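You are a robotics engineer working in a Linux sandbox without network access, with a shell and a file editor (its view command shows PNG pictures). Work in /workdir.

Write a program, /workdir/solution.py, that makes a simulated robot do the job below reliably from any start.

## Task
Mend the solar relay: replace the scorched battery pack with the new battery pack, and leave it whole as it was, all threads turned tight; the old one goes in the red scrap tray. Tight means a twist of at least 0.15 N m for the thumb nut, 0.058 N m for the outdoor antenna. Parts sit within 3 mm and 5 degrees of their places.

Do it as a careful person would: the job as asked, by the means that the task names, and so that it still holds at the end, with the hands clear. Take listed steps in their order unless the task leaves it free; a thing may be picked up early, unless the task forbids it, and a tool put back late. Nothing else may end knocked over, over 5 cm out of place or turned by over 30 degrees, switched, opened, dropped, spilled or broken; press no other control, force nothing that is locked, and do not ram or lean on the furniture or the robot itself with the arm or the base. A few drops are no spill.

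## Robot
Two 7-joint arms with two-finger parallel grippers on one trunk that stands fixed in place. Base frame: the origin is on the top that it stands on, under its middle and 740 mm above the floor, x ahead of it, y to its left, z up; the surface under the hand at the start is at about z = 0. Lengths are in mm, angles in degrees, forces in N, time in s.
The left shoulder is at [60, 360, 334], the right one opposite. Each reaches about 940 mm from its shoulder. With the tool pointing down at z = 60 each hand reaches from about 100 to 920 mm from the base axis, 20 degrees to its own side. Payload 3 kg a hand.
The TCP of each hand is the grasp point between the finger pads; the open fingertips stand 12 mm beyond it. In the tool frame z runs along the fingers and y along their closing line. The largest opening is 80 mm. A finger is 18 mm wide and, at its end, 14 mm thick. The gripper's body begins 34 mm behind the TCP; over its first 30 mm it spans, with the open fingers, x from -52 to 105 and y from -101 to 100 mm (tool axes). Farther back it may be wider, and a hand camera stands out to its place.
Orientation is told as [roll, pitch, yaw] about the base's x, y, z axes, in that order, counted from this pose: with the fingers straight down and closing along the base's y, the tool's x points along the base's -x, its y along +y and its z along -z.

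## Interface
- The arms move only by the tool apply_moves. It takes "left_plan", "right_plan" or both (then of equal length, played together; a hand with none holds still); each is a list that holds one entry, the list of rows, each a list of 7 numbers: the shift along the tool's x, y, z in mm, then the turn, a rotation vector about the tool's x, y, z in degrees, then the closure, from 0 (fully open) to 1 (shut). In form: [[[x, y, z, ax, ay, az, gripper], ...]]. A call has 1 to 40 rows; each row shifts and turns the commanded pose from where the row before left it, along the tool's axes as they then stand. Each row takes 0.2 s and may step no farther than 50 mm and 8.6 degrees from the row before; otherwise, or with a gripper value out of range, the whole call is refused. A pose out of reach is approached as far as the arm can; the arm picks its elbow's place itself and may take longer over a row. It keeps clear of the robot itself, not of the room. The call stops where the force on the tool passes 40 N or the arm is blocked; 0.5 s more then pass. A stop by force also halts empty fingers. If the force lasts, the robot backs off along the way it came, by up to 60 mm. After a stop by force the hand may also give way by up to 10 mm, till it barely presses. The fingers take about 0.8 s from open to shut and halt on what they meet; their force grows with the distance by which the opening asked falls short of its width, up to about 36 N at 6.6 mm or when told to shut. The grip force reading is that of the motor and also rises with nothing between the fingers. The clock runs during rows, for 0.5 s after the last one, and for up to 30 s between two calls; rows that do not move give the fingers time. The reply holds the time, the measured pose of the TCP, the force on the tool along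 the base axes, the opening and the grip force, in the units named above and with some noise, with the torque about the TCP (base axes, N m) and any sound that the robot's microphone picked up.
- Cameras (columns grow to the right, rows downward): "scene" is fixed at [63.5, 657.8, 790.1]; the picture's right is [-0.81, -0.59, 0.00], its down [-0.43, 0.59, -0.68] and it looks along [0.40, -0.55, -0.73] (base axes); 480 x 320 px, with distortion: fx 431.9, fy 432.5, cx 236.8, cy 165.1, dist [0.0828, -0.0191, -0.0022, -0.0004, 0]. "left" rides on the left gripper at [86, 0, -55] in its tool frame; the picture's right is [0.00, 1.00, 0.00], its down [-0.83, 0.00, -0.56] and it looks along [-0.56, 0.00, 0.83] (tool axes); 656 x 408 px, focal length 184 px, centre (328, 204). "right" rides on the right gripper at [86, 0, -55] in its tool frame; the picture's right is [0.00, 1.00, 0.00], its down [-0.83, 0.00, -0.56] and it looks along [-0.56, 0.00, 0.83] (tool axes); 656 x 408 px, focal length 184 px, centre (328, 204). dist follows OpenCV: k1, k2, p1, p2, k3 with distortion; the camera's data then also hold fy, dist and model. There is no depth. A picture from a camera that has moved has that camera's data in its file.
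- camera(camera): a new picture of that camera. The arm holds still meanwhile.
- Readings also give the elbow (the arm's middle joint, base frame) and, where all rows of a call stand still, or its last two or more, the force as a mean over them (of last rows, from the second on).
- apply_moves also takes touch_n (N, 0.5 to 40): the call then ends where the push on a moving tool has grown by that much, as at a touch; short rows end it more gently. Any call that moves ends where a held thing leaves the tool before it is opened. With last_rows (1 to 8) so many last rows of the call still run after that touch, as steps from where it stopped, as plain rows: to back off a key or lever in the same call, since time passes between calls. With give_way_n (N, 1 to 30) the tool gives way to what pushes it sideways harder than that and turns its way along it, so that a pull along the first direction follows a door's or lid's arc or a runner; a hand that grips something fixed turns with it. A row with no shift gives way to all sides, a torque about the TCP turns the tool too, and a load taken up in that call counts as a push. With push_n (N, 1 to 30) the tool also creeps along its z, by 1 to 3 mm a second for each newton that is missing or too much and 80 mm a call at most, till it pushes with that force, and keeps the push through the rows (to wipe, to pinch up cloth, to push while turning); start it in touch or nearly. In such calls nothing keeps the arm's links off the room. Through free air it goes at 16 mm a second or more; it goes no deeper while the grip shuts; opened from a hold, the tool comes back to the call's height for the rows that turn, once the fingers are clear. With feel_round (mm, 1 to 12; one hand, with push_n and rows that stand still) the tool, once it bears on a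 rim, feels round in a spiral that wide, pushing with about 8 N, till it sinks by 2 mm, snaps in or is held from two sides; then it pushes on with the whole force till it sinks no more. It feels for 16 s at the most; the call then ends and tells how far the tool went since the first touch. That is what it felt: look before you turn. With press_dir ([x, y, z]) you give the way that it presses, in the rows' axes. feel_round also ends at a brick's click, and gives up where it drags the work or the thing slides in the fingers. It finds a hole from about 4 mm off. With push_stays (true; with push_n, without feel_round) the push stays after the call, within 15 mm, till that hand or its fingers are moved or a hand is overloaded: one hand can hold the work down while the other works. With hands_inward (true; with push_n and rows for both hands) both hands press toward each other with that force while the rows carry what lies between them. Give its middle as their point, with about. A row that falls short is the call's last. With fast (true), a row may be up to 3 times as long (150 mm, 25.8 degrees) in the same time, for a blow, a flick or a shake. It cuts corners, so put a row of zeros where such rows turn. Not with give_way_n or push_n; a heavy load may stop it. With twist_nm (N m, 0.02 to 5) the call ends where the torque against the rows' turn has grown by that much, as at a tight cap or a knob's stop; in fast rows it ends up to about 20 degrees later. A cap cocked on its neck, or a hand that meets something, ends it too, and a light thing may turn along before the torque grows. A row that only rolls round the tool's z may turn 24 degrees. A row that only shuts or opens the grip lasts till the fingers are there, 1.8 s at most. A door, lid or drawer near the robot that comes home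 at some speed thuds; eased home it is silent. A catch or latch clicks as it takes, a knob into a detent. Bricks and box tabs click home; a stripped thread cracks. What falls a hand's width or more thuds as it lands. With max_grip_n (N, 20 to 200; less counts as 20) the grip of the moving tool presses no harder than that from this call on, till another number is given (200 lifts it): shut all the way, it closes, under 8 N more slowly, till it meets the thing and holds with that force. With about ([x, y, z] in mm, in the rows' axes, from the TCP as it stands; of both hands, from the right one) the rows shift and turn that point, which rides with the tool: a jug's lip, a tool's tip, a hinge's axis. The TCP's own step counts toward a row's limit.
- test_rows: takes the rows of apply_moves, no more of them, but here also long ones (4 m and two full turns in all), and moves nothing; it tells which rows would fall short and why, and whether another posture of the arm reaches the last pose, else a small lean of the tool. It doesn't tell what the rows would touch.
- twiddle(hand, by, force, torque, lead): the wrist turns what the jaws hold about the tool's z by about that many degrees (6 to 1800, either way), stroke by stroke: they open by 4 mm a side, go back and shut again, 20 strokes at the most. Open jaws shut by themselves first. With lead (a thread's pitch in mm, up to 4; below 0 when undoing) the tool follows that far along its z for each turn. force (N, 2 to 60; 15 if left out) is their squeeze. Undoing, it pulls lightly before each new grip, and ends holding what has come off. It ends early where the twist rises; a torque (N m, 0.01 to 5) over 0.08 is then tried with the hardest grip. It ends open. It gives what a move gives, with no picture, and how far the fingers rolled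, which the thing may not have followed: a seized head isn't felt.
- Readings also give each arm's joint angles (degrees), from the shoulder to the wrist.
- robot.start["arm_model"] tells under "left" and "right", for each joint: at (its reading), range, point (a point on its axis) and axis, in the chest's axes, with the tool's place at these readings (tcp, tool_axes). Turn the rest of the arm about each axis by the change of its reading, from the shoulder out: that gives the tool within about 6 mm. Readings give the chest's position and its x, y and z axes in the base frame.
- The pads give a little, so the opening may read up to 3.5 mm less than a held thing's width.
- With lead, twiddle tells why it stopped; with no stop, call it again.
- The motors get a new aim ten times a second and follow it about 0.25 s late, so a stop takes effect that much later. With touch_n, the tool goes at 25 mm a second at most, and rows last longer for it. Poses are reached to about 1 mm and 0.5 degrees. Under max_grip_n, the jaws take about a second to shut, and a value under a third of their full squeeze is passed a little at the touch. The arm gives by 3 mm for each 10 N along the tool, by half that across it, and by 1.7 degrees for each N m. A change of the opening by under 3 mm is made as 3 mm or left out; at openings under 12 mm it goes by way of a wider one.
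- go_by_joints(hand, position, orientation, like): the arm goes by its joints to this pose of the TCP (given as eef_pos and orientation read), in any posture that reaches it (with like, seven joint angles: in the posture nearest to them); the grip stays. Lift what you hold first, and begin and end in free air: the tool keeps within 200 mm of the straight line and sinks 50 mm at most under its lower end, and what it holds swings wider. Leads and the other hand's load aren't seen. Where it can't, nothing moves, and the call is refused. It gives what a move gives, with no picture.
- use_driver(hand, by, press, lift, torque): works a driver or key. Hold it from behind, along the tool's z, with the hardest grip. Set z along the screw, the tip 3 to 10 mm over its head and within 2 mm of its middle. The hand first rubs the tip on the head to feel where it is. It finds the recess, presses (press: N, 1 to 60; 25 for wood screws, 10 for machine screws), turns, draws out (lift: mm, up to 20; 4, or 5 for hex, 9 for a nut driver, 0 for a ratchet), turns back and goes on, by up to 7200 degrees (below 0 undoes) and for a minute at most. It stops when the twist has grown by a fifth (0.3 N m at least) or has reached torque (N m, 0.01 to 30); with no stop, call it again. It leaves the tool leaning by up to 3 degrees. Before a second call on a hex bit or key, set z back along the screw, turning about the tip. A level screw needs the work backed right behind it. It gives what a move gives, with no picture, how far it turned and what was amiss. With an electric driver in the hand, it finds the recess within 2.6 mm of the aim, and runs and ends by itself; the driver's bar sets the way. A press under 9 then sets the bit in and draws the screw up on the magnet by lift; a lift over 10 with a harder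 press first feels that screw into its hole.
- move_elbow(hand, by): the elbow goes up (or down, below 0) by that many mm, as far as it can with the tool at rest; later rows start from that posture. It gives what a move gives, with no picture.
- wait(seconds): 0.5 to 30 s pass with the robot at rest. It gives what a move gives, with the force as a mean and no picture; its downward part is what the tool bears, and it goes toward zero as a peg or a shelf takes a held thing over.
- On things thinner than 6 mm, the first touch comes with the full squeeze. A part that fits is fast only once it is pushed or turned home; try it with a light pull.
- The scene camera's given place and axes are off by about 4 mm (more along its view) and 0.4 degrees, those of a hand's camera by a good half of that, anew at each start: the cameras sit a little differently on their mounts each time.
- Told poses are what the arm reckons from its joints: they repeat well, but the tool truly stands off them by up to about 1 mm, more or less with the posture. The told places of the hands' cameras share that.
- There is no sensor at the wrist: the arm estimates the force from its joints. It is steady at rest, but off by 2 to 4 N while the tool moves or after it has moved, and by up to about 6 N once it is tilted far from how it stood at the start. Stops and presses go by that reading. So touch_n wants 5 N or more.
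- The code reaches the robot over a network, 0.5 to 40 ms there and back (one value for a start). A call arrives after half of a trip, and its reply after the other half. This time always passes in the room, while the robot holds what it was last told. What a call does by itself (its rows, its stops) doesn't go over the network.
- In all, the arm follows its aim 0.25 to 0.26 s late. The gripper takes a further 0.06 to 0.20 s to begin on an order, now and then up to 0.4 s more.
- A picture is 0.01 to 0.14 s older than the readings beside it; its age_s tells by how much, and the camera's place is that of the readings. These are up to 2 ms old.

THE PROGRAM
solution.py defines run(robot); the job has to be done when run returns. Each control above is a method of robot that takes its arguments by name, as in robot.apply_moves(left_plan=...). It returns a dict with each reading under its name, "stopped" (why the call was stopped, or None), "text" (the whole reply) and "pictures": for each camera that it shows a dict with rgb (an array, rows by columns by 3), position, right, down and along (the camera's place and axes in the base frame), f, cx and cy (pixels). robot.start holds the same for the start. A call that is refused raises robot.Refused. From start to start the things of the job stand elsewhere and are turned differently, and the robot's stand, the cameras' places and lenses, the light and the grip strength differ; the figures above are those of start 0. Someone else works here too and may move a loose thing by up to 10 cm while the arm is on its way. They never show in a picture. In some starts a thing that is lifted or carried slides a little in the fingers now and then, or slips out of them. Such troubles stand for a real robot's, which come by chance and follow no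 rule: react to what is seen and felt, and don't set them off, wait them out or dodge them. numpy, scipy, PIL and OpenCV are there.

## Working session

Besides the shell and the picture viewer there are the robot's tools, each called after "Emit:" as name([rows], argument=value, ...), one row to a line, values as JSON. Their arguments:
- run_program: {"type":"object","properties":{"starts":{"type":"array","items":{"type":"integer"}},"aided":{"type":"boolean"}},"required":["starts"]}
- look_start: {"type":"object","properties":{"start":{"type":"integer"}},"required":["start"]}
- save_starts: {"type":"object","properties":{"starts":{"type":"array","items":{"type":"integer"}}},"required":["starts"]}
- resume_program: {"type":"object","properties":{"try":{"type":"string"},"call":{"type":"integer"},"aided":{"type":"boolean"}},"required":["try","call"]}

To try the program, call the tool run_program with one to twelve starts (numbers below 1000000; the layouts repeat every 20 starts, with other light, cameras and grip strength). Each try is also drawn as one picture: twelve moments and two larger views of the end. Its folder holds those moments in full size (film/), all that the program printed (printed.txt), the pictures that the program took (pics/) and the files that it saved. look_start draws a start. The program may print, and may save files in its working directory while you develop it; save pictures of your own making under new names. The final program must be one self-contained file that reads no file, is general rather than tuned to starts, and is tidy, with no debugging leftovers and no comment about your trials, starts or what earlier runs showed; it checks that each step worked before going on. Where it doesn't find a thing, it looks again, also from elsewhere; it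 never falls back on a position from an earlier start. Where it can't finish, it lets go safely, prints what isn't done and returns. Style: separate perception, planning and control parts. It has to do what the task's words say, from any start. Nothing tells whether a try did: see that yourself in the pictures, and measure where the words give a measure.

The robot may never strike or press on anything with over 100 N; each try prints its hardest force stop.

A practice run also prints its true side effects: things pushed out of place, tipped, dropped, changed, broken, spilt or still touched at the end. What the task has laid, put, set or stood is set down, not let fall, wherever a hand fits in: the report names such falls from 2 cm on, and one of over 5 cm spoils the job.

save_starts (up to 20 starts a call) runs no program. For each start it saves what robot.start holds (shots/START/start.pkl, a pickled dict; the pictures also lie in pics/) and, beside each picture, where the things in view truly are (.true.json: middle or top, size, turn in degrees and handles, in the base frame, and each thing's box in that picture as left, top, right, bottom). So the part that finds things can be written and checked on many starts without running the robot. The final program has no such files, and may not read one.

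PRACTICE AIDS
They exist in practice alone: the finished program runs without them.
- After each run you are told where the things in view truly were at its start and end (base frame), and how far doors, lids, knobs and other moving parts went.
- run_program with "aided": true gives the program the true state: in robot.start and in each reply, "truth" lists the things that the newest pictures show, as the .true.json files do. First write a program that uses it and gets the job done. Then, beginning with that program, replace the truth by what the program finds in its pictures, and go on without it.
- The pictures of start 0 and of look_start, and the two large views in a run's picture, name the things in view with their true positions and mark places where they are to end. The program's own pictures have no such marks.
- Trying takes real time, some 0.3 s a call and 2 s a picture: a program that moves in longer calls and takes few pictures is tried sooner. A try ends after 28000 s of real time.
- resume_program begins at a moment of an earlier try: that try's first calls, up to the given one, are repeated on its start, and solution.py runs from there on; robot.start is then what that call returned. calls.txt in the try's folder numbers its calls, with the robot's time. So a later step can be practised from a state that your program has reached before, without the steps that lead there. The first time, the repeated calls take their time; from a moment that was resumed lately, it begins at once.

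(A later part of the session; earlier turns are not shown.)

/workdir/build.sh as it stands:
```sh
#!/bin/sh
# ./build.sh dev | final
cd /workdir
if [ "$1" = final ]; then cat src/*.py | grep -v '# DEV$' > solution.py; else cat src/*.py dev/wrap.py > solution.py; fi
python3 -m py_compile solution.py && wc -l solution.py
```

Emit:
resume_program(try="042_start407", call=122, aided=true)

```text
start 407: the program crashed; ended at 230 s after 26 calls; force stops 0; side effects: none; picture: runs/043_start407/film.png
truly, at the start (base frame, mm): relay base middle [262.0, -135.0, 38.0], turned -112.0 degrees; solar cover middle [262.0, -135.0, 47.0], turned -112.0 degrees; new battery pack middle [338.0, 163.0, 10.0], turned 31.0 degrees; thumb nut middle [279.0, -94.0, 75.0], turned -112.0 degrees; thumb nut middle [246.0, -176.0, 75.0], turned -112.0 degrees; outdoor antenna middle [312.0, -80.0, 115.0], turned -112.0 degrees; red scrap tray top [227.0, -377.0, 4.0], turned -103.0 degrees; leaflet middle [559.0, -13.0, 133.0], turned -90.0 degrees; red scrap tray middle [227.0, -377.0, 12.0], turned -103.0 degrees
truly, at the end (base frame, mm): relay base middle [263.0, -135.0, 38.0], turned -112.0 degrees; solar cover middle [263.0, -135.0, 47.0], turned -112.0 degrees; new battery pack middle [338.0, 163.0, 10.0], turned 31.0 degrees; thumb nut middle [279.0, -94.0, 75.0], turned -112.0 degrees; thumb nut middle [246.0, -176.0, 75.0], turned -112.0 degrees; outdoor antenna middle [251.0, 73.0, 6.0], turned -8.0 degrees; red scrap tray top [227.0, -377.0, 4.0], turned -103.0 degrees; leaflet middle [559.0, -13.0, 133.0], turned -90.0 degrees; red scrap tray middle [227.0, -377.0, 12.0], turned -103.0 degrees
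{'name': 'outdoor antenna', 'centre': [220.0, 83.0, 6.0], 'size': [15.0, 15.0, 96.0], 'yaw': -22.0, 'tilt': 92, 'foot_top_z': [-4.0, 17.0]}
lean 0 overhang False [196.816  89.216  14.    -15.     -0.      0.   ]
1 [211.4, 85.8, 14.0] [0.4, -1.1, -0.5] None [([225.0, 82.0, 6.0], -22.0)]
2 [226.1, 81.8, 13.8] [-0.5, -0.8, 0.9] None [([240.0, 78.0, 7.0], -20.0)]
3 [240.5, 77.9, 13.5] [-1.3, -0.8, 1.3] None [([254.0, 74.0, 7.0], -20.0)]
{'name': 'outdoor antenna', 'centre': [254.0, 74.0, 6.0], 'size': [15.0, 15.0, 96.0], 'yaw': -22.0, 'tilt': 92, 'foot_top_z': [-4.0, 17.0]}
lean -15 overhang False [280.184       66.98015242  15.92048132 -15.          -0.
  15.        ]
1 [265.9, 71.0, 16.3] [0.4, -2.0, -0.1] None [([247.0, 76.0, 7.0], 170.0)]
2 [251.7, 74.6, 15.9] [-1.2, -0.3, -0.6] None [([235.0, 78.0, 6.0], 164.0)]
3 [236.4, 78.6, 16.0] [-0.2, -1.0, 0.0] None [([216.0, 83.0, 7.0], -12.0)]
{'name': 'outdoor antenna', 'centre': [216.0, 83.0, 7.0], 'size': [15.0, 15.0, 96.0], 'yaw': -12.0, 'tilt': 92, 'foot_top_z': [-5.0, 19.0]}
lean 15 overhang True [195.816       88.41215242  15.92048132 -15.          -0.
  15.        ]
1 [210.6, 84.3, 16.4] [-1.1, -0.1, 0.3] None [([222.0, 82.0, 6.0], -7.0)]
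2 [224.4, 80.1, 16.4] [-1.7, -1.1, 0.3] None [([236.0, 77.0, 7.0], -6.0)]
3 [239.1, 76.5, 15.9] [-0.5, -1.2, 0.3] None [([251.0, 73.0, 6.0], -8.0)]
{'name': 'outdoor antenna', 'centre': [251.0, 73.0, 6.0], 'size': [15.0, 15.0, 96.0], 'yaw': -8.0, 'tilt': 92, 'foot_top_z': [-4.0, 17.0]}
lean 30 overhang True [268.38844504  68.33691427  16.89230485 -15.          -0.
 -30.        ]
Traceback (most recent call last):
  File "solution.py", line 2163, in run
    arm.move(changed(s, z=90)); arm.move(s, 8)
                                ~~~~~~~~^^^^^^
  File "solution.py", line 1602, in move
    self.travel(between(self.stance, goal, step))
    ~~~~~~~~~~~^^^^^^^^^^^^^^^^^^^^^^^^^^^^^^^^^^
  File "solution.py", line 1598, in travel
    raise Blocked("the arm was stopped on its way")
<run_path>.Blocked: the arm was stopped on its way
```

```bash
cd /workdir && ./build.sh dev && time OMP_NUM_THREADS=1 python3 dev/plan.py 2>&1 | tail -25; cat dev/wrap.py; cat dev/ev.sh
```

```text
2270 solution.py
0 right sw284 133 sw284 154 sw284 154 254 150 161 167 211 6.9s
1 right sw284 162 sw284 143 sw284 166 260 187 107 217 271 6.1s
2 right sw284 144 sw284 140 sw284 171 278 269 116 154 180 5.2s
3 right sw108 164 sw284 182 sw284 173 257 188 140 238 442 4.8s
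4 right sw284 134 sw284 156 sw284 171 335 238 163 234 234 6.6s
5 right sw284 138 sw284 159 sw284 164 215 159 136 152 232 [new pack>table H c0 w37.4 lean[-0.  0.][-0.  0.] t0] 7.6s
6 right sw284 134 sw284 164 sw284 164 277 241 133 101 184 [new pack>table M c100 w37.4 lean[-0.  0.][-0.  0.] t0] 7.0s
7 left sw284 129 sw284 158 sw284 164 524 207 171 106 235 [old pack>tray M c0 w37.4 lean[-0.  0.][ -0. -14.] t14] 5.9s
8 right sw284 134 sw284 153 sw284 167 231 271 141 148 294 [new pack>table M c0 w37.4 lean[-0.  0.][-0.  0.] t0] 8.0s
9 left sw284 134 sw284 155 sw284 166 326 213 153 149 153 [new pack>table H c0 w37.4 lean[-0.  0.][-0.  0.] t0] 10.2s
10 left sw284 175 sw284 141 sw284 128 370 196 155 98 174 7.8s
11 right sw284 129 sw284 121 sw284 157 203 172 140 152 205 6.8s
12 right sw284 140 sw284 132 sw284 166 542 206 152 204 282 4.9s
13 right sw284 135 sw284 154 sw284 167 519 128 159 159 213 [old pack>tray M c0 w37.4 lean[-0.  0.][-0. 14.] t14] 7.1s
14 left sw284 144 sw284 129 sw284 151 223 273 121 147 273 9.4s
15 right sw284 175 sw284 167 sw284 169 264 177 144 107 261 [new pack>table M c100 w37.4 lean[-0.  0.][-0.  0.] t0] 7.6s
16 left sw284 136 sw284 165 sw284 167 384 195 132 101 222 6.8s
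17 right sw284 144 sw284 130 sw284 163 256 188 99 119 178 [old pack>tray M c0 w37.4 lean[-0.  0.][ -0. -24.] t24] 3.6s
18 right sw284 136 sw284 164 sw284 178 261 199 141 178 119 [old pack>tray M c0 w37.4 lean[-0.  0.][ -0. -24.] t24] 4.7s
19 right sw284 167 sw284 163 sw284 169 312 328 98 107 227 3.3s


# ---- development only ----
import pickle as _pk, time as _tm
_LOG = open('log.txt', 'w')
def log(*a):
    print(*[np.round(x, 1).tolist() if isinstance(x, np.ndarray) else round(float(x), 2) if isinstance(x, (float, np.floating)) else x for x in a], file=_LOG); _LOG.flush()
_NAMES = {'relay': 'relay base', 'cover': 'solar cover', 'tray': 'red scrap tray', 'new pack': 'new batt', 'old pack': 'scorched', 'board': 'board', 'sleeve': 'sleeve', 'clamp': 'clamp', 'thumb nut': 'thumb nut', 'antenna': 'antenna'}
_HALF = {'relay': 38, 'cover': 37.5, 'tray': 12, 'new pack': 10, 'old pack': 10, 'board': 6, 'sleeve': 7, 'clamp': 7.5, 'thumb nut': 8, 'antenna': 48}
def report(tag, name, fit, thing):
    c = fit.pose @ (0, 0, _HALF[name]); out = []
    ts = [t for t in PROXY.truth or [] if _NAMES[name] in t['name'] and 'centre' in t]
    if ts:
        t = min(ts, key=lambda t: np.linalg.norm(c - t['centre']))
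        out = ['ERR', c - t['centre'], round(wrap(fit.pose.yaw - t['yaw'], thing.model.period), 1) if thing.model.period else '-', 'tilt', t['tilt']]
    log('  ', tag, name, 'q', fit.quality, 'e', fit.edges, 'n', fit.count, 'moved', fit.pose.t - thing.pose.t, round(fit.move.yaw, 1), 'tilt', round(fit.pose.tilt, 1), *out)
def snapshot(job, view):
    s = job.scene
    PROXY.pics[-1].update(mount=(view.mount.error.R, view.mount.error.t), base=(s.base.pose.R, s.base.pose.t), tray=(s.tray.pose.R, s.tray.pose.t), leaflet=s.leaflet and (s.leaflet.pose.R, s.leaflet.pose.t), parts=[(p.where, p.pose.R, p.pose.t) for p in s.parts])
    _pk.dump(PROXY.pics, open('pics.pkl', 'wb'))
class _Proxy:
    def __init__(s, r):
        s.r = r; s.start = r.start; s.Refused = r.Refused; s.n = 0; s.last = r.start; s.truth = r.start.get('truth', []); s.pics = []
    def __getattr__(s, name):
        f = getattr(s.r, name)
        def call(**k):
            try: rep = f(**k); s.n += 1
            except s.Refused as e: log('REFUSED', name, str(e)[:300]); raise
            if 'truth' in rep: s.truth = rep['truth']
            if name == 'camera':
                h = k['camera']; p = rep['pictures'][h]
                s.pics.append(dict(n=s.n, side=h, position=list(p['position']), truth=rep.get('truth'), pos=s.last.get(h+'_eef_pos'), ori=s.last.get(h+'_orientation'), w=s.last.get(h+'_grip_width')))
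                log(f'#{s.n} pic {len(s.pics) - 1}')
            elif name == 'test_rows':
                log(f'#{s.n} test', '' if 'fall short' not in rep['text'] else rep['text'][:400])
            else:
                s.last = rep
                h = k.get('hand') or ('left' if 'left_plan' in k else 'right' if 'right_plan' in k else getattr(s, 'h', 'right')); s.h = h
                ex = [x[:200].replace("the force on the tool changed by as much as was asked; the commanded pose now lies on the row's line, as far along as the tool got", 'TOUCH') for x in rep['text'].split('\n') if not x.startswith(('clock', 'left_', 'right_', 'chest', 'left joints', 'right joints'))]
                log(f'#{s.n}', name[:2], h[0], rep['clock'], *rep[h+'_eef_pos'], '|', *rep[h+'_orientation'], 'F', *rep.get(h+'_mean force', rep[h+'_contact_force']), 'T', rep[h+'_wrist_torque'][2], 'w', rep[h+'_grip_width'], 'J', round(rep[h+'_joint angles'][2]), round(rep[h+'_joint angles'][6]), *[f'{a[:5]}={b}' for a, b in k.items() if 'plan' not in a and a != 'hand'], *ex)
            return rep
        return call
import io as _io, base64 as _b64, zlib as _zl
LAST = 99
RESUME = None
class _Pk(_pk.Pickler):
    def persistent_id(s, o):
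        if isinstance(o, _Proxy): return 'PROXY'
        if isinstance(o, Model):
            return next((k for k, v in globals().items() if v is o), None)
        if isinstance(o, type) and globals().get(o.__name__) is o: return o.__name__
class _Un(_pk.Unpickler):
    def persistent_load(s, k): return globals()[k]
_bring, _step = Job.bring, [0]
def _brought(job, part, goal, *a):
    if a: log('== make room', part.name); return _bring(job, part, goal, *a)
    _step[0] += 1
    if RESUME and _step[0] < RESUME[0]: return
    if _step[0] > LAST: raise Trouble('enough')
    f = _io.BytesIO()
    for a in job.arms: a.reply = {k: v for k, v in a.reply.items() if k not in ('pictures', 'arm_model', 'truth')}
    for p in job.scene.parts: p.__dict__.pop('leaning_grips', None)
    _Pk(f).dump(job.__dict__)
    _pk.dump((_step[0], PROXY.n, _b64.b64encode(_zl.compress(f.getvalue()))), open(f'step{_step[0]}.pkl', 'wb'))
    log('=====', _step[0], part.name, goal, 'call', PROXY.n, 't', round(PROXY.last['clock']))
    _bring(job, part, goal)
Job.bring = _brought
_run = run
def run(robot):
    global PROXY
    PROXY = _Proxy(robot)
    if RESUME:
        PROXY.n = RESUME[1]
        def init(job, robot):
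            _init(job, PROXY_DUMMY()); job.__dict__.update(_Un(_io.BytesIO(_zl.decompress(_b64.b64decode(RESUME[2])))).load())
            fresh = relay_parts(); job.scene.around = surroundings(job.scene.wood)
            for a in job.arms:
                a.reach = Reach(a.side); a.robot = PROXY
                if len(RESUME) > 3:
                    a.reply = PROXY.r.apply_moves(**{a.side + '_plan': [[[0] * 6 + [0.6]]]}); a.opening = a.width
                    a._take_measured(a.reach.yaw_at(a.read('eef_pos'), a.read('joint angles')[6]))
            for p, q in zip(job.scene.parts, fresh): p.__dict__.update({k: v for k, v in q.__dict__.items() if k not in ('pose', 'where') and True})
        _init = Job.__init__
        class PROXY_DUMMY:
            start = {f'{h}_{k}': v for h in ('left', 'right') for k, v in dict(eef_pos=[500, 0, 300], orientation=[0, 0, 0], grip_width=80, **{'joint angles': [0] * 7}).items()}
            Refused = robot.Refused
        Job.__init__ = init; Job.survey = Job.choose_arms = lambda job: None
    try:
        _run(PROXY)
    except Exception:
        import traceback; log(traceback.format_exc()); raise
#!/bin/sh
# notable events of a run
for d in "$@"; do echo "--- $d"; awk '/^=====/{s=$0;p=0} /RETRY|LOST|BLOCKED|TROUBLE|NOT SEATED|locate|settled (astray|studs)|refused|pick (blocked|missed)|make room|REFUSED|  twist |felt|  weak [^h]|Traceback|thud|crack/{if(!p){print s;p=1};print substr($0,1,170)}' $d/log.txt | uniq | head -${N:-24}; done
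real	0m36.801s
user	1m10.781s
sys	0m1.409s
```

```bash
cd /workdir && cat src/26_scene.py src/17_parts.py
```

```text
FOUND = 0.3
TIPS = [(0, 0, 0), (22, 0, 0), (-22, 0, 0), (0, 22, 0), (0, -22, 0), (0, 45, 0), (0, -45, 0)]


def best(*fits):
    return max(fits, key=lambda fit: fit.quality)


def settled(part, pose, floor):
    """The pose in which a part comes to rest on a floor if it is let go a little tipped."""
    way = part.ways[part.way_of(pose)]
    yaw = Pose(pose.R @ way.T).yaw
    return Pose.flat(*(pose @ part.model.centre)[:2], floor, yaw) @ resting(part.model, way)


def is_sure(fit):
    return fit.quality > 0.5 or (fit.quality > FOUND and fit.edges > 0.7)


class Scene:
    """What is believed to be where; pictures keep it up to date."""

    def __init__(self):
        self.wood = self.around = self.leaflet = None
        self.base, self.tray = Thing("relay", BASE, Pose()), Thing("tray", TRAY, Pose())
        self.parts = relay_parts()
        self.old_pack, self.new_pack = self.parts[-2:]
        self.new_pack.where = "table"
        self.place_relay(Pose())

    def relay(self):
        """The base with the parts on it, the one that shows most first."""
        fitted = [part for part in self.parts if part.where == "relay"]
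        return sorted([self.base, *fitted], key=lambda thing: thing.model is not COVER)

    def things(self, *without):
        everything = [self.leaflet, self.tray, self.base, *[part for part in self.parts if part.where]]
        return [thing for thing in everything if thing not in without]

    @contextlib.contextmanager
    def without(self, parts):
        """The scene as it would be with these parts gone."""
        places = [part.where for part in parts]
        for part in parts:
            part.where = None
        yield
        for part, where in zip(parts, places):
            part.where = where

    def heights(self, *without):
        return height_map(self.things(*without), self.around)

    def place_relay(self, pose):
        self.base.pose = Pose.flat(*pose.t[:2], 0, pose.yaw)
        for part in self.parts:
            if part.where == "relay":
                part.pose = self.base.pose @ part.slot

    def update(self, body, fit):
        """Take over the place and yaw that a fit gives a resting body."""
        thing, period = body[0], body[0].model.period
        if self.base in body:
            self.place_relay(fit.things[body.index(self.base)].pose)
        elif 1 < thing.pose.tilt < 179:
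            thing.pose = fit.pose
        else:
            turned = wrap(fit.pose.yaw - thing.pose.yaw, period) if period else 0
            thing.pose = Pose(turn([0, 0, turned]) @ thing.pose.R, (*fit.pose.t[:2], thing.pose.t[2]))

    def survey(self, views):
        """Find everything in pictures of the whole table. False if something is missing."""
        self.wood = bare_wood(views)
        self.leaflet = find_leaflet(self.wood, views)
        if self.leaflet is None:
            return False
        self.around = surroundings(self.wood)
        relay, mount, middle = self.relay(), views[0].mount, np.array([400, 50])
        trials = []
        for fit in search(relay, views, [self.leaflet], middle, 520):
            mount.error = Pose()
            trials.append((fit_mount(fit.things, views, [self.leaflet]), mount.error))
        fit, mount.error = max(trials, key=lambda trial: trial[0].quality, default=(None, Pose()))
        log("survey", [round(float(f.quality), 2) for f, _ in trials], mount.vector())  # DEV
        if fit is None or fit.quality < FOUND:
            return False
        self.update(relay, fit)
        self.leaflet = fit_pose([self.leaflet], views, relay).things[0]
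        known = [self.leaflet, *relay]
        for thing in (self.tray, self.new_pack):
            fits = search([thing], views, known, middle, 520)
            log("survey", thing.name, [round(float(f.quality), 2) for f in fits])  # DEV
            if not fits or fits[0].quality < FOUND:
                return False
            self.update([thing], fits[0])
            known.append(thing)
        return True

    def calibrate(self, views):
        """Fit a camera's mount and the relay's pose together."""
        relay = self.relay()
        fit = fit_mount(relay, views, self.things(*relay))
        log("calibrate", fit.quality, views[0].mount.vector())  # DEV
        views[0].mount.known = fit.quality > 0.55
        if views[0].mount.known:
            self.update(relay, fit)
        return views[0].mount.known

    def follow(self, thing, views, span=130):
        """Bring a resting thing's pose up to date, searching if it has been moved. False if it isn't seen."""
        body = self.relay() if thing in self.relay() else [thing]
        others = self.things(*body)
        fit = fit_pose(body, views, others)
        if thing in (self.old_pack, self.new_pack) and body == [thing] and thing.pose.tilt < 1:
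            fit = best(fit, fit_pose([thing.at(fit.pose @ Pose.flat(0, 0, 0, 180))], views, others))
        if not is_sure(fit) and span and thing.pose.tilt < 1:
            log("  weak", thing.name, fit.quality)  # DEV
            found = best(fit, *search(body, views, others, body[0].pose.t, span))
            fit = found if found.quality > 1.3 * fit.quality else fit
        report("follow", body[0].name, fit, body[0])  # DEV
        if fit.quality < FOUND:
            return False
        self.update(body, fit)
        return True

    def review(self, views, missing):
        """Update all resting things that these pictures show well, but for a missing one."""
        for thing in [self.base, self.tray, *[part for part in self.parts if part.where == "table"]]:
            if thing is not missing and sum(np.linalg.norm(view.camera.t - thing.centre) < 380
                                            and view.contains(view.project(thing.centre), 30) for view in views) > 1:
                self.follow(thing, views)

    def follow_held(self, part, view):
        """Measure how a part sits in the fingers; it is left as believed where the picture doesn't tell."""
        others, axes = self.things(part), view.hand.pose.R
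        spread = IN_HAND if part.model.period else ROUND_IN_HAND
        fit = fit_pose([part], [view], others, spread, axes)
        if fit.edges < 0.65:
            log("  weak held", part.name, fit.quality, fit.edges)  # DEV
            lower = [part.at(part.pose.shifted(z=-z)) for z in (4, 8, 13)]
            slid = best(*[fit_pose([guess], [view], others, spread, axes) for guess in lower])
            fit = slid if slid.quality > 1.2 * fit.quality else fit
        report("held", part.name, fit, part)  # DEV
        if fit.edges > 0.5 and fit.area > 0.3:
            part.pose = fit.pose

    def locate(self, part, views, middle, span):
        """Find a part however it has come to lie: in its slot, on something level or propped up. False if unseen."""
        others = self.things(part)
        surface = np.max([tops(thing) for thing in others if thing is not self.leaflet], axis=0)
        props = grown(surface, part.model.radius)

        def on_surface(places):
            return places + np.outer(cell_values(surface, places), (0, 0, 1))

        def on_props(places):
            return np.vstack([places[cell_values(props, places) > z] + (0, 0, z) for z in range(0, 80, 8)])

        def rate(fits):
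            """Of poses that fit alike, those that are borne, level and upright are the likelier."""
            for fit in fits:
                tipped = min(abs(fit.pose.tilt - Pose(way).tilt) for way in part.ways) > 1.5
                fit.quality *= plausibility(fit.things[0], surface) * 0.9 ** (tipped + (fit.pose.tilt > 45))
            return sorted(fits, key=lambda fit: -fit.quality)

        ways = [resting(part.model, way) for way in part.ways]
        fits = rate(search([part], views, others, middle, span, ways, on_surface, tries=round(4 + 90 / part.model.radius)))
        guesses = [fit.things for fit in fits[:4]] + ([[part]] if part.where else [])
        fits += rate([fit_pose(guess, views, others, FREE) for guess in guesses])
        for yaw in (0, 180):
            home = self.base.pose @ part.slot @ Pose.flat(0, 0, part.turns * PITCH, yaw)
            fits.append(fit_pose([part.at(home)], views, others, SEATED))
        if best(*fits).quality < 0.5 and len(on_props(square(middle, span, 8))):
            ways = [resting(part.model, turn(tip) @ way) for way in part.ways for tip in TIPS]
            fits += rate(search([part], views, others, middle, span, ways, on_props, FREE))
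        fit = best(*fits)
        log("  cands", *[f"{f.quality:.2f}@{f.things[0].centre.round().astype(int).tolist()}t{f.pose.tilt:.0f}" for f in sorted(fits, key=lambda f: -f.quality)[:4]])  # DEV
        report("locate", part.name, fit, part)  # DEV
        if fit.quality < FOUND:
            return False
        self.settle(part, fit.pose)
        return True

    def settle(self, part, pose):
        """Note a part's pose, turned as little as its symmetry allows, and tell from it where the part is."""
        if part.model.period == 180:
            pose = min(pose, pose @ Pose.flat(0, 0, 0, 180), key=lambda p: -p.R[:, 0] @ part.pose.R[:, 0])
        elif not part.model.period and 3 < pose.tilt < 177:
            if part.model is SLEEVE and pose.tilt > 90:
                pose = flipped(pose)
            pose = pose @ Pose.flat(0, 0, 0, math.degrees(math.atan2(-pose.R[2, 1], -pose.R[2, 0])))
        in_slot = (self.base.pose @ part.slot).inverse() @ pose
        in_tray = self.tray.pose.inverse() @ pose @ part.model.centre
        turned = abs(wrap(in_slot.yaw, 180)) if part.model.period else 0
        level = settled(part, pose, 0)
        if np.linalg.norm(in_slot.t[:2]) < 3.5 and max(in_slot.tilt, turned) < 6 and pose.t[2] < STUD_TOP:
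            part.where = "studs"
        elif part is self.old_pack and (np.abs(in_tray) < (62, 42, 26)).all() and abs(wrap(pose.tilt, 90)) < 12:
            part.where = "tray"
        elif abs(level.tilt - pose.tilt) < 4 and abs((level.t - pose.t)[2]) < 2.2:
            part.where, pose = "table" if level.tilt < 1 else "astray", level
        else:
            part.where = "astray"
        part.pose = pose
        log("  settled", part.where, pose.t, pose.tilt)  # DEV

    def is_seated(self, part, views):
        fit = fit_pose([part], views, self.things(part), SEATED, reaches=(4, 3, 2, 2))
        report("seated", part.name, fit, part)  # DEV
        turned = abs(fit.move.yaw) if part.model.period else 0
        return (fit.quality > FOUND and np.linalg.norm(fit.pose.t - part.pose.t) < 2.5
                and max(turned, fit.pose.tilt) < 4)

    def relay_is_flat(self, view):
        relay = self.relay()
        fit = fit_pose(relay, [view], self.things(*relay), LOOSE)
        report("flat", relay[0].name, fit, relay[0])  # DEV
        return fit.quality > FOUND and fit.pose.tilt < 1.5 and fit.pose.t[2] - relay[0].pose.t[2] < 2


DOWN = np.diag([-1.0, 1.0, -1.0])
LYING, OVER = (0, 90, 0), (0, 180, 0)
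ACROSS, ALONG, ENDWISE = (0, 0, 0), (0, 0, 90), (90, 0, 0)
BACKS = (2, 5.5, 8.5, 10.5)


class Grip:
    """The tool's pose in a part's frame, with the jaws' opening on the way there and their reading on the part.

    proper: the part can be fitted with it. cost: how much less it is liked than the usual grip.
    """

    def __init__(self, pose, opening, width, proper=False, cost=0.0):
        self.pose, self.opening, self.width, self.proper, self.cost = pose, opening, width, proper, cost


class Part(Thing):
    """A part of the relay.

    slot: its place in the relay. height, opening, width, yaws: of its usual grip from above.
    ways: the turns, other than upright, in which it can lie; those that are soonest set right come first.
    holds: how else it can be pinched, as the direction of the closing line, the width and points between the pads.
    tip: the greatest tilt at which it may be let go on the table and still settles upright.
    turns, torque: of its thread, if it has one, and the twist at which that is tight (N m).
    where: "relay" (fitted), "studs" (loose in its slot), "table" (upright), "astray", "tray", "hand" or None.
    """

    def __init__(self, name, model, slot, height, opening, width, yaws=ALL_ROUND, ways=(), holds=(),
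                 tip=0, turns=0, torque=0.0):
        super().__init__(name, model, Pose())
        self.slot, self.where = Pose.flat(*slot), "relay"
        self.height, self.opening, self.width, self.yaws = height, opening, width, yaws
        self.ways, self.holds = [turn(way) for way in ((0, 0, 0), *ways)], holds
        self.tip, self.turns, self.torque = tip, turns, torque

    def way_of(self, pose):
        """Index of the way of lying that a pose is nearest to."""
        return int(np.argmax([way[2] @ pose.R[2] for way in self.ways]))

    def upright_grips(self, proper=True):
        shifts = (0, 20, -20) if self.model in (OLD_PACK, NEW_PACK) else (0,)
        return [Grip(Pose.flat(shift, 0, self.height, yaw) @ Pose(DOWN), opening, self.width, proper and not shift,
                     5 * abs(shift) + 8 * (self.opening - opening))
                for yaw in (self.yaws if self.model.period else [0]) for shift in shifts
                for opening in (self.opening, self.width + 6)]

    def leaning_grips(self):
        """Grips from all sides of each hold, with the middle of the pads (best) or with their corners."""
        grips = []
        for closing, width, points in self.holds:
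            sides, leans = (0, 180), range(0, 360, 6)
            if not self.model.period:
                sides, leans = (sides, (90, 270)) if closing == ENDWISE else ((0,), leans)
            for side, lean in itertools.product(sides, leans):
                R = turn(closing) @ turn([0, 0, side]) @ DOWN @ turn([0, lean, 0])
                for (rank, point), aside, back in itertools.product(enumerate(points), (0, 3.5, -3.5, 7, -7), BACKS):
                    pose = Pose(R, point + R @ (aside, 0, -back))
                    cost = 200 + 6 * back + 8 * abs(aside) + 50 * bool(rank)
                    grips += [Grip(pose, min(80, width + 11), width, cost=cost),
                              Grip(pose, width + 5, width, cost=cost + 50)]
        return grips


def flipped(sleeve):
    """The same pose of a sleeve, whose ends are alike, counted from its other end."""
    return sleeve @ Pose(turn(OVER), (0, 0, SLEEVE.height))


def on_axis(*heights):
    return [(0, 0, z) for z in heights]


def relay_parts():
    """The parts in the order in which they come off, and the new pack last."""
    antenna = dict(height=71, opening=22, width=9.6, ways=[(0, 92, 0)], turns=3, torque=0.058,
                   holds=[(ACROSS, 9.7, on_axis(66, 86, 46)), (ACROSS, 14, on_axis(12, 3, 21))])
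    nut = dict(height=14.5, opening=32, width=24.4, ways=[LYING, (0, 40, 0), OVER], tip=18, turns=6, torque=0.15,
               holds=[(ACROSS, 24.4, on_axis(10.4, 14, 6.5)), (ACROSS, 14, on_axis(1.5)),
                      (ENDWISE, 15.6, [(0, 0, 8), (5, 0, 8), (-5, 0, 8)])])
    cover = dict(height=71, opening=32, width=13.9, yaws=(90, 270), tip=6, holds=[(ALONG, 13.9, on_axis(70))])
    board = dict(height=15.3, opening=42, width=22.9, yaws=(0, 180), ways=[OVER], tip=18,
                 holds=[(ACROSS, 22.9, on_axis(8)), (ALONG, 30, on_axis(8)),
                        (ACROSS, 43.5, [(x, 0, 1) for x in (0, 48, -48)])])
    sleeve = dict(height=14.5, opening=28, width=15.1, yaws=(0, 180), ways=[LYING], tip=24,
                  holds=[(ACROSS, 15.1, on_axis(8, 12.5)), (ENDWISE, 13.6, [(0, 0, 7), (5.5, 0, 7), (-5.5, 0, 7)])])
    clamp = dict(height=17.3, opening=28, width=13.0, yaws=(0, 180), ways=[(105, 0, 0), (-105, 0, 0), OVER], tip=42,
                 holds=[(ACROSS, 13, on_axis(10)), (ALONG, 38.8, on_axis(12)),
                        (ACROSS, 19.6, [(x, 0, 2) for x in (0, 46, -46)])])
    pack = dict(height=23.4, opening=54, width=37.4, yaws=(0, 180), tip=24,
                ways=[(90, 0, 0), (-90, 0, 0), LYING, (0, -90, 0), OVER],
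                holds=[(ACROSS, 37.4, [*on_axis(10, 15, 4), (24, 0, 10), (-24, 0, 10)]),
                       (ALONG, 67.6, on_axis(10, 15, 4)), (ENDWISE, 19.6, [(0, y, 10) for y in (0, 12, -12)])])
    return [Part("antenna", ANTENNA, (*POST, 67), **antenna),
            *[Part("thumb nut", NUT, (*stud, 67), **nut) for stud in STUDS],
            Part("cover", COVER, (0, 0, 10), **cover),
            Part("board", BOARD, (0, 0, 48), **board),
            *[Part("sleeve", SLEEVE, (*stud, 34), **sleeve) for stud in STUDS],
            Part("clamp", CLAMP, (0, 0, 30), **clamp),
            Part("old pack", OLD_PACK, (0, 0, 10), **pack),
            Part("new pack", NEW_PACK, (0, 0, 10), **pack)]
```

Emit:
run_program(starts=[1100,1101,1102,1103,1104,1105,1106,1107,1108,1109], aided=false)

```text
start 1100: the program ran to its end; ended at 861 s after 542 calls; force stops 0; side effects: none; picture: runs/044_start1100/film.png
truly, at the start (base frame, mm): relay base middle [373.0, 83.0, 38.0], turned -167.0 degrees; solar cover middle [373.0, 83.0, 47.0], turned -167.0 degrees; new battery pack middle [346.0, 286.0, 10.0], turned -117.0 degrees; thumb nut middle [416.0, 93.0, 75.0], turned -167.0 degrees; thumb nut middle [330.0, 73.0, 75.0], turned -167.0 degrees; outdoor antenna middle [447.0, 74.0, 115.0], turned -167.0 degrees; red scrap tray top [397.0, -251.0, 4.0], turned -86.0 degrees; leaflet middle [614.0, 207.0, 133.0], turned -82.0 degrees; red scrap tray middle [397.0, -251.0, 12.0], turned -86.0 degrees
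truly, at the end (base frame, mm): relay base middle [375.0, 84.0, 38.0], turned -164.0 degrees; solar cover middle [375.0, 84.0, 47.0], turned -164.0 degrees; thumb nut middle [417.0, 96.0, 75.0], turned -162.0 degrees; thumb nut middle [332.0, 72.0, 75.0], turned 119.0 degrees; outdoor antenna middle [449.0, 78.0, 115.0], turned 52.0 degrees; scorched battery pack middle [398.0, -250.0, 14.0], turned -86.0 degrees; red scrap tray top [397.0, -251.0, 4.0], turned -86.0 degrees; brown postal box lid flap middle [303.0, -870.0, 2.0], turned to 0.0 degrees (shut 90.0, open 0.0)
truly, parts that move: brown postal box lid flap turns from 90 (shut) to 0 (open) degrees: 0 at the start, 0 to 0 on the way, 0 at the end
The relay is mended.

start 1101: the program ran to its end; ended at 963 s after 603 calls; force stops 0; side effects: none; picture: runs/044_start1101/film.png
truly, at the start (base frame, mm): relay base middle [227.0, 111.0, 38.0], turned -117.0 degrees; solar cover middle [227.0, 111.0, 47.0], turned -117.0 degrees; new battery pack middle [385.0, 22.0, 10.0], turned -90.0 degrees; thumb nut middle [247.0, 150.0, 75.0], turned -117.0 degrees; thumb nut middle [207.0, 71.0, 75.0], turned -117.0 degrees; outdoor antenna middle [282.0, 161.0, 115.0], turned -117.0 degrees; red scrap tray top [351.0, -181.0, 4.0], turned -125.0 degrees; leaflet middle [623.0, 146.0, 133.0], turned -81.0 degrees; red scrap tray middle [351.0, -181.0, 12.0], turned -125.0 degrees
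truly, at the end (base frame, mm): relay base middle [229.0, 109.0, 38.0], turned -115.0 degrees; battery clamp middle [228.0, 110.0, 38.0], turned -115.0 degrees; short sleeve middle [210.0, 70.0, 41.0], turned -94.0 degrees; radio board middle [229.0, 110.0, 54.0], turned -115.0 degrees; solar cover middle [229.0, 109.0, 47.0], turned -116.0 degrees; new battery pack middle [229.0, 109.0, 20.0], turned -116.0 degrees; thumb nut middle [247.0, 149.0, 75.0], turned -145.0 degrees; thumb nut middle [210.0, 69.0, 75.0], turned -175.0 degrees; outdoor antenna middle [282.0, 161.0, 115.0], turned 101.0 degrees; scorched battery pack middle [351.0, -181.0, 14.0], turned -124.0 degrees; red scrap tray top [351.0, -181.0, 4.0], turned -125.0 degrees; brown postal box lid flap middle [303.0, -870.0, 2.0], turned to 0.0 degrees (shut 90.0, open 0.0)
truly, parts that move: brown postal box lid flap turns from 90 (shut) to 0 (open) degrees: 0 at the start, 0 to 0 on the way, 0 at the end
The relay is mended.

start 1102: the program ran to its end; ended at 873 s after 541 calls; force stops 0; side effects: none; picture: runs/044_start1102/film.png
truly, at the start (base frame, mm): relay base middle [278.0, 56.0, 38.0], turned -132.0 degrees; solar cover middle [278.0, 56.0, 47.0], turned -132.0 degrees; new battery pack middle [282.0, 228.0, 10.0], turned 177.0 degrees; thumb nut middle [308.0, 89.0, 75.0], turned -132.0 degrees; thumb nut middle [249.0, 24.0, 75.0], turned -132.0 degrees; outdoor antenna middle [345.0, 91.0, 115.0], turned -132.0 degrees; red scrap tray top [293.0, -167.0, 4.0], turned 145.0 degrees; leaflet middle [567.0, -147.0, 133.0], turned -77.0 degrees; red scrap tray middle [293.0, -167.0, 12.0], turned 145.0 degrees
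truly, at the end (base frame, mm): relay base middle [280.0, 58.0, 38.0], turned -129.0 degrees; solar cover middle [280.0, 58.0, 47.0], turned -129.0 degrees
The relay is mended.

start 1103: the program ran to its end; ended at 977 s after 648 calls; force stops 0; side effects: none; picture: runs/044_start1103/film.png
truly, at the start (base frame, mm): relay base middle [186.0, 128.0, 38.0], turned -72.0 degrees; solar cover middle [186.0, 128.0, 47.0], turned -72.0 degrees; new battery pack middle [329.0, 118.0, 10.0], turned -13.0 degrees; thumb nut middle [173.0, 170.0, 75.0], turned -72.0 degrees; thumb nut middle [199.0, 86.0, 75.0], turned -72.0 degrees; outdoor antenna middle [189.0, 202.0, 115.0], turned -72.0 degrees; red scrap tray top [320.0, -94.0, 4.0], turned -58.0 degrees; leaflet middle [576.0, 55.0, 133.0], turned -91.0 degrees; red scrap tray middle [320.0, -94.0, 12.0], turned -58.0 degrees
truly, at the end (base frame, mm): relay base middle [180.0, 137.0, 38.0], turned -77.0 degrees; solar cover middle [180.0, 138.0, 47.0], turned -77.0 degrees; new battery pack middle [180.0, 137.0, 20.0], turned -77.0 degrees; thumb nut middle [170.0, 180.0, 75.0], turned -148.0 degrees; thumb nut middle [190.0, 94.0, 75.0], turned -132.0 degrees; outdoor antenna middle [190.0, 211.0, 115.0], turned 156.0 degrees; scorched battery pack middle [320.0, -93.0, 14.0], turned -58.0 degrees; red scrap tray top [320.0, -94.0, 4.0], turned -58.0 degrees
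The relay is mended.

start 1104: the program ran to its end; ended at 326 s after 201 calls; force stops 0; side effects: none; picture: runs/044_start1104/film.png
truly, at the start (base frame, mm): relay base middle [176.0, 68.0, 38.0], turned -122.0 degrees; solar cover middle [176.0, 68.0, 47.0], turned -122.0 degrees; new battery pack middle [321.0, 172.0, 10.0], turned -113.0 degrees; thumb nut middle [200.0, 105.0, 75.0], turned -122.0 degrees; thumb nut middle [153.0, 31.0, 75.0], turned -122.0 degrees; outdoor antenna middle [235.0, 114.0, 115.0], turned -122.0 degrees; red scrap tray top [511.0, -96.0, 4.0], turned -84.0 degrees; leaflet middle [620.0, 232.0, 133.0], turned -90.0 degrees; red scrap tray middle [511.0, -96.0, 12.0], turned -84.0 degrees
truly, at the end (base frame, mm): relay base middle [175.0, 69.0, 38.0], turned -119.0 degrees; battery clamp middle [175.0, 69.0, 38.0], turned -119.0 degrees; short sleeve middle [196.0, 107.0, 41.0], turned -119.0 degrees; radio board middle [412.0, 36.0, 6.0], turned -120.0 degrees; solar cover middle [348.0, -220.0, 37.0], turned -80.0 degrees; thumb nut middle [236.0, -94.0, 8.0], turned 104.0 degrees; thumb nut middle [333.0, 69.0, 8.0], turned -153.0 degrees; outdoor antenna middle [284.0, -13.0, 48.0], turned 53.0 degrees; scorched battery pack middle [175.0, 69.0, 20.0], turned -119.0 degrees; brown postal box lid flap middle [303.0, -870.0, 2.0], turned to 0.0 degrees (shut 90.0, open 0.0)
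truly, parts that move: brown postal box lid flap turns from 90 (shut) to 0 (open) degrees: 0 at the start, 0 to 0 on the way, 0 at the end
Not done: there is no way to grip the sleeve; the antenna is not in the relay; the thumb nut is not in the relay; the thumb nut is not in the relay; the cover is not in the relay; the board is not in the relay; the old pack is not in the tray; the new pack is not in the relay

start 1105: the program ran to its end; ended at 990 s after 618 calls; force stops 0; side effects: none; picture: runs/044_start1105/film.png
truly, at the start (base frame, mm): relay base middle [333.0, 184.0, 38.0], turned -135.0 degrees; solar cover middle [333.0, 184.0, 47.0], turned -135.0 degrees; new battery pack middle [520.0, 317.0, 10.0], turned 76.0 degrees; thumb nut middle [364.0, 215.0, 75.0], turned -135.0 degrees; thumb nut middle [302.0, 153.0, 75.0], turned -135.0 degrees; outdoor antenna middle [401.0, 215.0, 115.0], turned -135.0 degrees; red scrap tray top [332.0, -108.0, 4.0], turned -65.0 degrees; leaflet middle [629.0, -72.0, 133.0], turned -96.0 degrees; red scrap tray middle [332.0, -108.0, 12.0], turned -65.0 degrees
truly, at the end (base frame, mm): relay base middle [336.0, 189.0, 38.0], turned -132.0 degrees; battery clamp middle [336.0, 190.0, 38.0], turned -132.0 degrees; short sleeve middle [365.0, 222.0, 41.0], turned 168.0 degrees; radio board middle [336.0, 189.0, 54.0], turned -131.0 degrees; solar cover middle [336.0, 190.0, 47.0], turned -132.0 degrees; new battery pack middle [336.0, 189.0, 20.0], turned -132.0 degrees; thumb nut middle [365.0, 222.0, 75.0], turned 137.0 degrees; thumb nut middle [306.0, 157.0, 75.0], turned 171.0 degrees; outdoor antenna middle [402.0, 224.0, 115.0], turned 89.0 degrees; scorched battery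 pack middle [332.0, -108.0, 14.0], turned -65.0 degrees; red scrap tray top [332.0, -108.0, 4.0], turned -65.0 degrees
The relay is mended.

start 1106: the program ran to its end; ended at 900 s after 575 calls; force stops 0; side effects: none; picture: runs/044_start1106/film.png
truly, at the start (base frame, mm): relay base middle [336.0, 65.0, 38.0], turned -119.0 degrees; solar cover middle [336.0, 65.0, 47.0], turned -119.0 degrees; new battery pack middle [445.0, 211.0, 10.0], turned -9.0 degrees; thumb nut middle [357.0, 103.0, 75.0], turned -119.0 degrees; thumb nut middle [314.0, 26.0, 75.0], turned -119.0 degrees; outdoor antenna middle [392.0, 113.0, 115.0], turned -119.0 degrees; red scrap tray top [367.0, -178.0, 4.0], turned -38.0 degrees; leaflet middle [598.0, -187.0, 133.0], turned -86.0 degrees; red scrap tray middle [367.0, -178.0, 12.0], turned -38.0 degrees
truly, at the end (base frame, mm): relay base middle [340.0, 59.0, 38.0], turned -121.0 degrees; solar cover middle [340.0, 59.0, 47.0], turned -121.0 degrees; new battery pack middle [340.0, 59.0, 20.0], turned -121.0 degrees; thumb nut middle [362.0, 97.0, 75.0], turned 71.0 degrees; thumb nut middle [317.0, 21.0, 75.0], turned 150.0 degrees; outdoor antenna middle [398.0, 106.0, 115.0], turned 111.0 degrees; scorched battery pack middle [366.0, -177.0, 14.0], turned -38.0 degrees; red scrap tray top [367.0, -178.0, 4.0], turned -38.0 degrees
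The relay is mended.

start 1107: the program ran to its end; ended at 902 s after 569 calls; force stops 0; side effects: none; picture: runs/044_start1107/film.png
truly, at the start (base frame, mm): relay base middle [262.0, -135.0, 38.0], turned -112.0 degrees; solar cover middle [262.0, -135.0, 47.0], turned -112.0 degrees; new battery pack middle [338.0, 163.0, 10.0], turned 31.0 degrees; thumb nut middle [279.0, -94.0, 75.0], turned -112.0 degrees; thumb nut middle [246.0, -176.0, 75.0], turned -112.0 degrees; outdoor antenna middle [312.0, -80.0, 115.0], turned -112.0 degrees; red scrap tray top [227.0, -377.0, 4.0], turned -103.0 degrees; leaflet middle [559.0, -13.0, 133.0], turned -90.0 degrees; red scrap tray middle [227.0, -377.0, 12.0], turned -103.0 degrees
truly, at the end (base frame, mm): relay base middle [263.0, -130.0, 38.0], turned -115.0 degrees; solar cover middle [263.0, -130.0, 47.0], turned -115.0 degrees; thumb nut middle [281.0, -90.0, 75.0], turned 169.0 degrees; thumb nut middle [244.0, -170.0, 75.0], turned 160.0 degrees; outdoor antenna middle [316.0, -78.0, 115.0], turned 116.0 degrees; scorched battery pack middle [230.0, -377.0, 14.0], turned -163.0 degrees; red scrap tray top [227.0, -377.0, 4.0], turned -103.0 degrees
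The relay is mended.

start 1108: the program ran to its end; ended at 918 s after 582 calls; force stops 0; side effects: none; picture: runs/044_start1108/film.png
truly, at the start (base frame, mm): relay base middle [386.0, 166.0, 38.0], turned -85.0 degrees; solar cover middle [386.0, 166.0, 47.0], turned -85.0 degrees; new battery pack middle [303.0, 365.0, 10.0], turned 140.0 degrees; thumb nut middle [382.0, 210.0, 75.0], turned -85.0 degrees; thumb nut middle [389.0, 122.0, 75.0], turned -85.0 degrees; outdoor antenna middle [406.0, 238.0, 115.0], turned -85.0 degrees; red scrap tray top [362.0, -110.0, 4.0], turned -106.0 degrees; leaflet middle [597.0, 183.0, 133.0], turned -80.0 degrees
truly, at the end (base frame, mm): relay base middle [389.0, 163.0, 38.0], turned -90.0 degrees; solar cover middle [389.0, 163.0, 47.0], turned -89.0 degrees; new battery pack middle [389.0, 163.0, 20.0], turned -90.0 degrees; thumb nut middle [389.0, 207.0, 75.0], turned -159.0 degrees; thumb nut middle [389.0, 119.0, 75.0], turned 167.0 degrees; outdoor antenna middle [415.0, 233.0, 115.0], turned 137.0 degrees; scorched battery pack middle [363.0, -109.0, 14.0], turned -106.0 degrees; red scrap tray top [362.0, -110.0, 4.0], turned -106.0 degrees
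The relay is mended.

start 1109: the program ran to its end; ended at 940 s after 577 calls; force stops 0; side effects: none; picture: runs/044_start1109/film.png
truly, at the start (base frame, mm): relay base middle [209.0, -123.0, 38.0], turned -123.0 degrees; solar cover middle [209.0, -123.0, 47.0], turned -123.0 degrees; new battery pack middle [197.0, 105.0, 10.0], turned 70.0 degrees; thumb nut middle [233.0, -86.0, 75.0], turned -123.0 degrees; thumb nut middle [185.0, -160.0, 75.0], turned -123.0 degrees; outdoor antenna middle [269.0, -78.0, 115.0], turned -123.0 degrees; red scrap tray top [378.0, -341.0, 4.0], turned -84.0 degrees; leaflet middle [588.0, 48.0, 133.0], turned -90.0 degrees; red scrap tray middle [378.0, -341.0, 12.0], turned -84.0 degrees
truly, at the end (base frame, mm): relay base middle [214.0, -118.0, 38.0], turned -126.0 degrees; solar cover middle [215.0, -118.0, 47.0], turned -126.0 degrees; thumb nut middle [240.0, -82.0, 75.0], turned 142.0 degrees; thumb nut middle [188.0, -153.0, 75.0], turned 156.0 degrees; outdoor antenna middle [276.0, -76.0, 115.0], turned 113.0 degrees; scorched battery pack middle [376.0, -323.0, 14.0], turned -84.0 degrees; red scrap tray top [378.0, -341.0, 4.0], turned -84.0 degrees
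The relay is mended.
```

```bash
cd /workdir && dev/ev.sh runs/044_start110[0-9] | grep -v twist; tail -50 runs/044_start1104/log.txt | cut -c1-220
```

```text
--- runs/044_start1100
===== 16 thumb nut relay call 354 t 507
===== 17 thumb nut relay call 423 t 636
===== 18 antenna relay call 489 t 761
--- runs/044_start1101
===== 14 board relay call 335 t 494
  weak board 0.0
   locate board q 0.86 e 0.98 n 150 moved [-57.7, -43.6, -1.0] 0.0 tilt 0.1
   locate board q 0.82 e 0.98 n 150 moved [0.1, -0.1, 0.1] -0.0 tilt 0.1
RETRY board
===== 16 thumb nut relay call 419 t 618
===== 17 thumb nut relay call 487 t 742
===== 18 antenna relay call 545 t 858
--- runs/044_start1102
===== 16 thumb nut relay call 365 t 534
===== 17 thumb nut relay call 430 t 653
===== 18 antenna relay call 488 t 773
--- runs/044_start1103
===== 5 board table call 211 t 316
   way refused
RETRY board
   way refused
RETRY board
===== 16 thumb nut relay call 412 t 558
===== 17 thumb nut relay call 480 t 686
===== 18 antenna relay call 558 t 844
--- runs/044_start1104
===== 6 sleeve table call 199 t 318
TROUBLE there is no way to grip the sleeve
--- runs/044_start1105
===== 14 board relay call 359 t 531
  weak board 0.0
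RETRY board
  weak board 0.01
RETRY board
===== 16 thumb nut relay call 416 t 619
===== 17 thumb nut relay call 492 t 754
===== 18 antenna relay call 560 t 883
--- runs/044_start1106
===== 9 old pack tray call 246 t 370
  weak old pack 0.49
===== 16 thumb nut relay call 381 t 534
===== 17 thumb nut relay call 454 t 673
===== 18 antenna relay call 517 t 796
--- runs/044_start1107
===== 4 cover table call 177 t 299
   way refused
RETRY cover
   way refused
RETRY cover
   way refused
RETRY cover
   way refused
RETRY cover
   way refused
RETRY cover
===== 16 thumb nut relay call 399 t 570
===== 17 thumb nut relay call 457 t 682
===== 18 antenna relay call 516 t 801
--- runs/044_start1108
===== 13 sleeve relay call 325 t 483
RETRY sleeve
===== 16 thumb nut relay call 377 t 548
===== 17 thumb nut relay call 445 t 675
===== 18 antenna relay call 529 t 818
--- runs/044_start1109
===== 16 thumb nut relay call 402 t 600
===== 17 thumb nut relay call 460 t 719
===== 18 antenna relay call 524 t 842
#178 pic 28
   held cover q 0.88 e 0.95 n 100 moved [0.3, -0.2, -0.0] 0.1 tilt 0.2
   in hand [0.3, 0.2, 71.0] [-90.0, -0.1, 0.1]
#179 ap r 292.9 348.5 -219.9 95.8 | 0.2 -0.1 -170.0 F -0.7 0.1 0.3 T -0.08 w 13.8 J 2 -164
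   gap [0.9, -0.2, -0.1] [-0.1, 0.2, 0.0]
#180 ap r 295.7 348.0 -219.8 70.8 | 0.0 0.2 -170.0 F -1.5 -0.9 -0.5 T -0.11 w 13.8 J 2 -163 touch=5 stopped in row 11 (right hand): TOUCH
   touch True -0.2
#181 ap r 296.9 348.0 -219.9 70.8 | 0.0 0.2 -170.0 F -1.44 -1.24 0.58 T -0.12 w 21.8 J 2 -163
#182 ap r 298.2 347.3 -219.4 115.4 | 0.1 0.2 -170.0 F -0.9 -0.5 -0.7 T -0.15 w 21.8 J 2 -164
   gap [-0.5, 0.2, -0.4] [0.1, -0.2, -0.0]
#183 pic 29
   follow cover q 0.91 e 0.95 n 100 moved [0.9, 0.0, -0.0] -0.0 tilt 0.0
  settled table [348.9, -220.0, 0.0] 0.0
===== 5 board table call 183 t 298
  plan pick relay True [175.2, 69.6, 63.3, 61.8, -0.0, 0.0] 0 22.9
#184 test 
#185 ap r 303.1 174.7 69.3 108.5 | -0.1 0.0 61.7 F -2.3 0.9 -0.4 T -0.02 w 41.8 J 32 23
   gap [-0.5, -0.3, 0.2] [-0.0, -0.1, -0.1]
#186 pic 30
   follow relay q 0.88 e 0.95 n 100 moved [0.2, -0.1, 0.0] -0.0 tilt 0.0
#187 ap r 304.1 175.8 69.8 108.3 | 0.0 -0.1 61.7 F -2.3 0.9 -0.6 T -0.04 w 41.8 J 32 23
   gap [0.3, 0.4, 0.0] [0.1, -0.0, -0.0]
#188 ap r 306.5 175.7 69.8 63.3 | 0.0 0.0 61.7 F -0.7 0.8 1.0 T 0.03 w 41.8 J 24 31 touch=7
#189 pic 31
   follow relay q 0.84 e 0.9 n 100 moved [-0.1, 0.1, -0.0] -0.0 tilt 0.0
#190 ap r 307.5 175.6 69.8 63.4 | 0.0 -0.1 61.7 F -0.68 0.82 1.02 T 0.03 w 23.2 J 24 31
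#191 ap r 309.0 175.4 69.3 103.0 | 0.0 -0.1 61.7 F -1.2 0.0 0.0 T -0.25 w 23.2 J 31 24
   gap [-0.0, -0.2, -0.3] [0.1, -0.0, -0.0]
  plan put table [412.0, 36.0, 15.3, 60.0, -0.0, 0.0] 0.0
#192 test 
#193 ap r 312.3 412.2 36.0 39.6 | 0.0 0.1 59.9 F -1.2 0.5 1.5 T 0.05 w 23.2 J 18 4
   gap [0.3, 0.0, -0.7] [-0.1, 0.1, -0.1]
#194 pic 32
   held board q 0.89 e 0.94 n 100 moved [-0.5, -0.3, -0.1] 0.0 tilt 0.1
   in hand [0.5, 0.3, 15.4] [180.0, 0.1, 0.0]
#195 ap r 313.3 412.0 36.2 39.8 | 0.0 0.1 59.9 F -1.3 0.5 1.6 T 0.05 w 23.2 J 18 4
   gap [-0.5, -0.1, -0.2] [-0.0, 0.1, -0.1]
#196 ap r 316.1 412.8 36.8 15.2 | 0.0 0.0 59.9 F -1.7 -1.6 -0.6 T 0.03 w 23.2 J 15 6 touch=5 stopped in row 12 (right hand): TOUCH
   touch True -0.16
#197 ap r 317.1 412.8 36.8 15.1 | 0.0 0.0 59.9 F -1.73 -1.52 -0.74 T 0.03 w 31.2 J 15 6
#198 ap r 318.4 412.5 36.5 59.8 | 0.0 0.0 59.9 F -0.7 -1.1 0.5 T -0.15 w 31.2 J 19 3
   gap [0.1, 0.1, -0.4] [0.1, 0.0, -0.1]
#199 pic 33
   follow board q 0.92 e 0.99 n 100 moved [0.5, 0.1, 0.0] -0.0 tilt 0.0
  settled table [412.5, 36.1, 0.0] 0.0
===== 6 sleeve table call 199 t 318
TROUBLE there is no way to grip the sleeve
#200 test 
#201 ap r 326.1 279.7 -670.0 380.0 | 0.1 -0.2 -49.9 F -0.1 -1.0 1.6 T -0.23 w 31.2 J -17 4
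   gap [-0.3, 0.0, -0.0] [-0.1, -0.2, 0.1]
```

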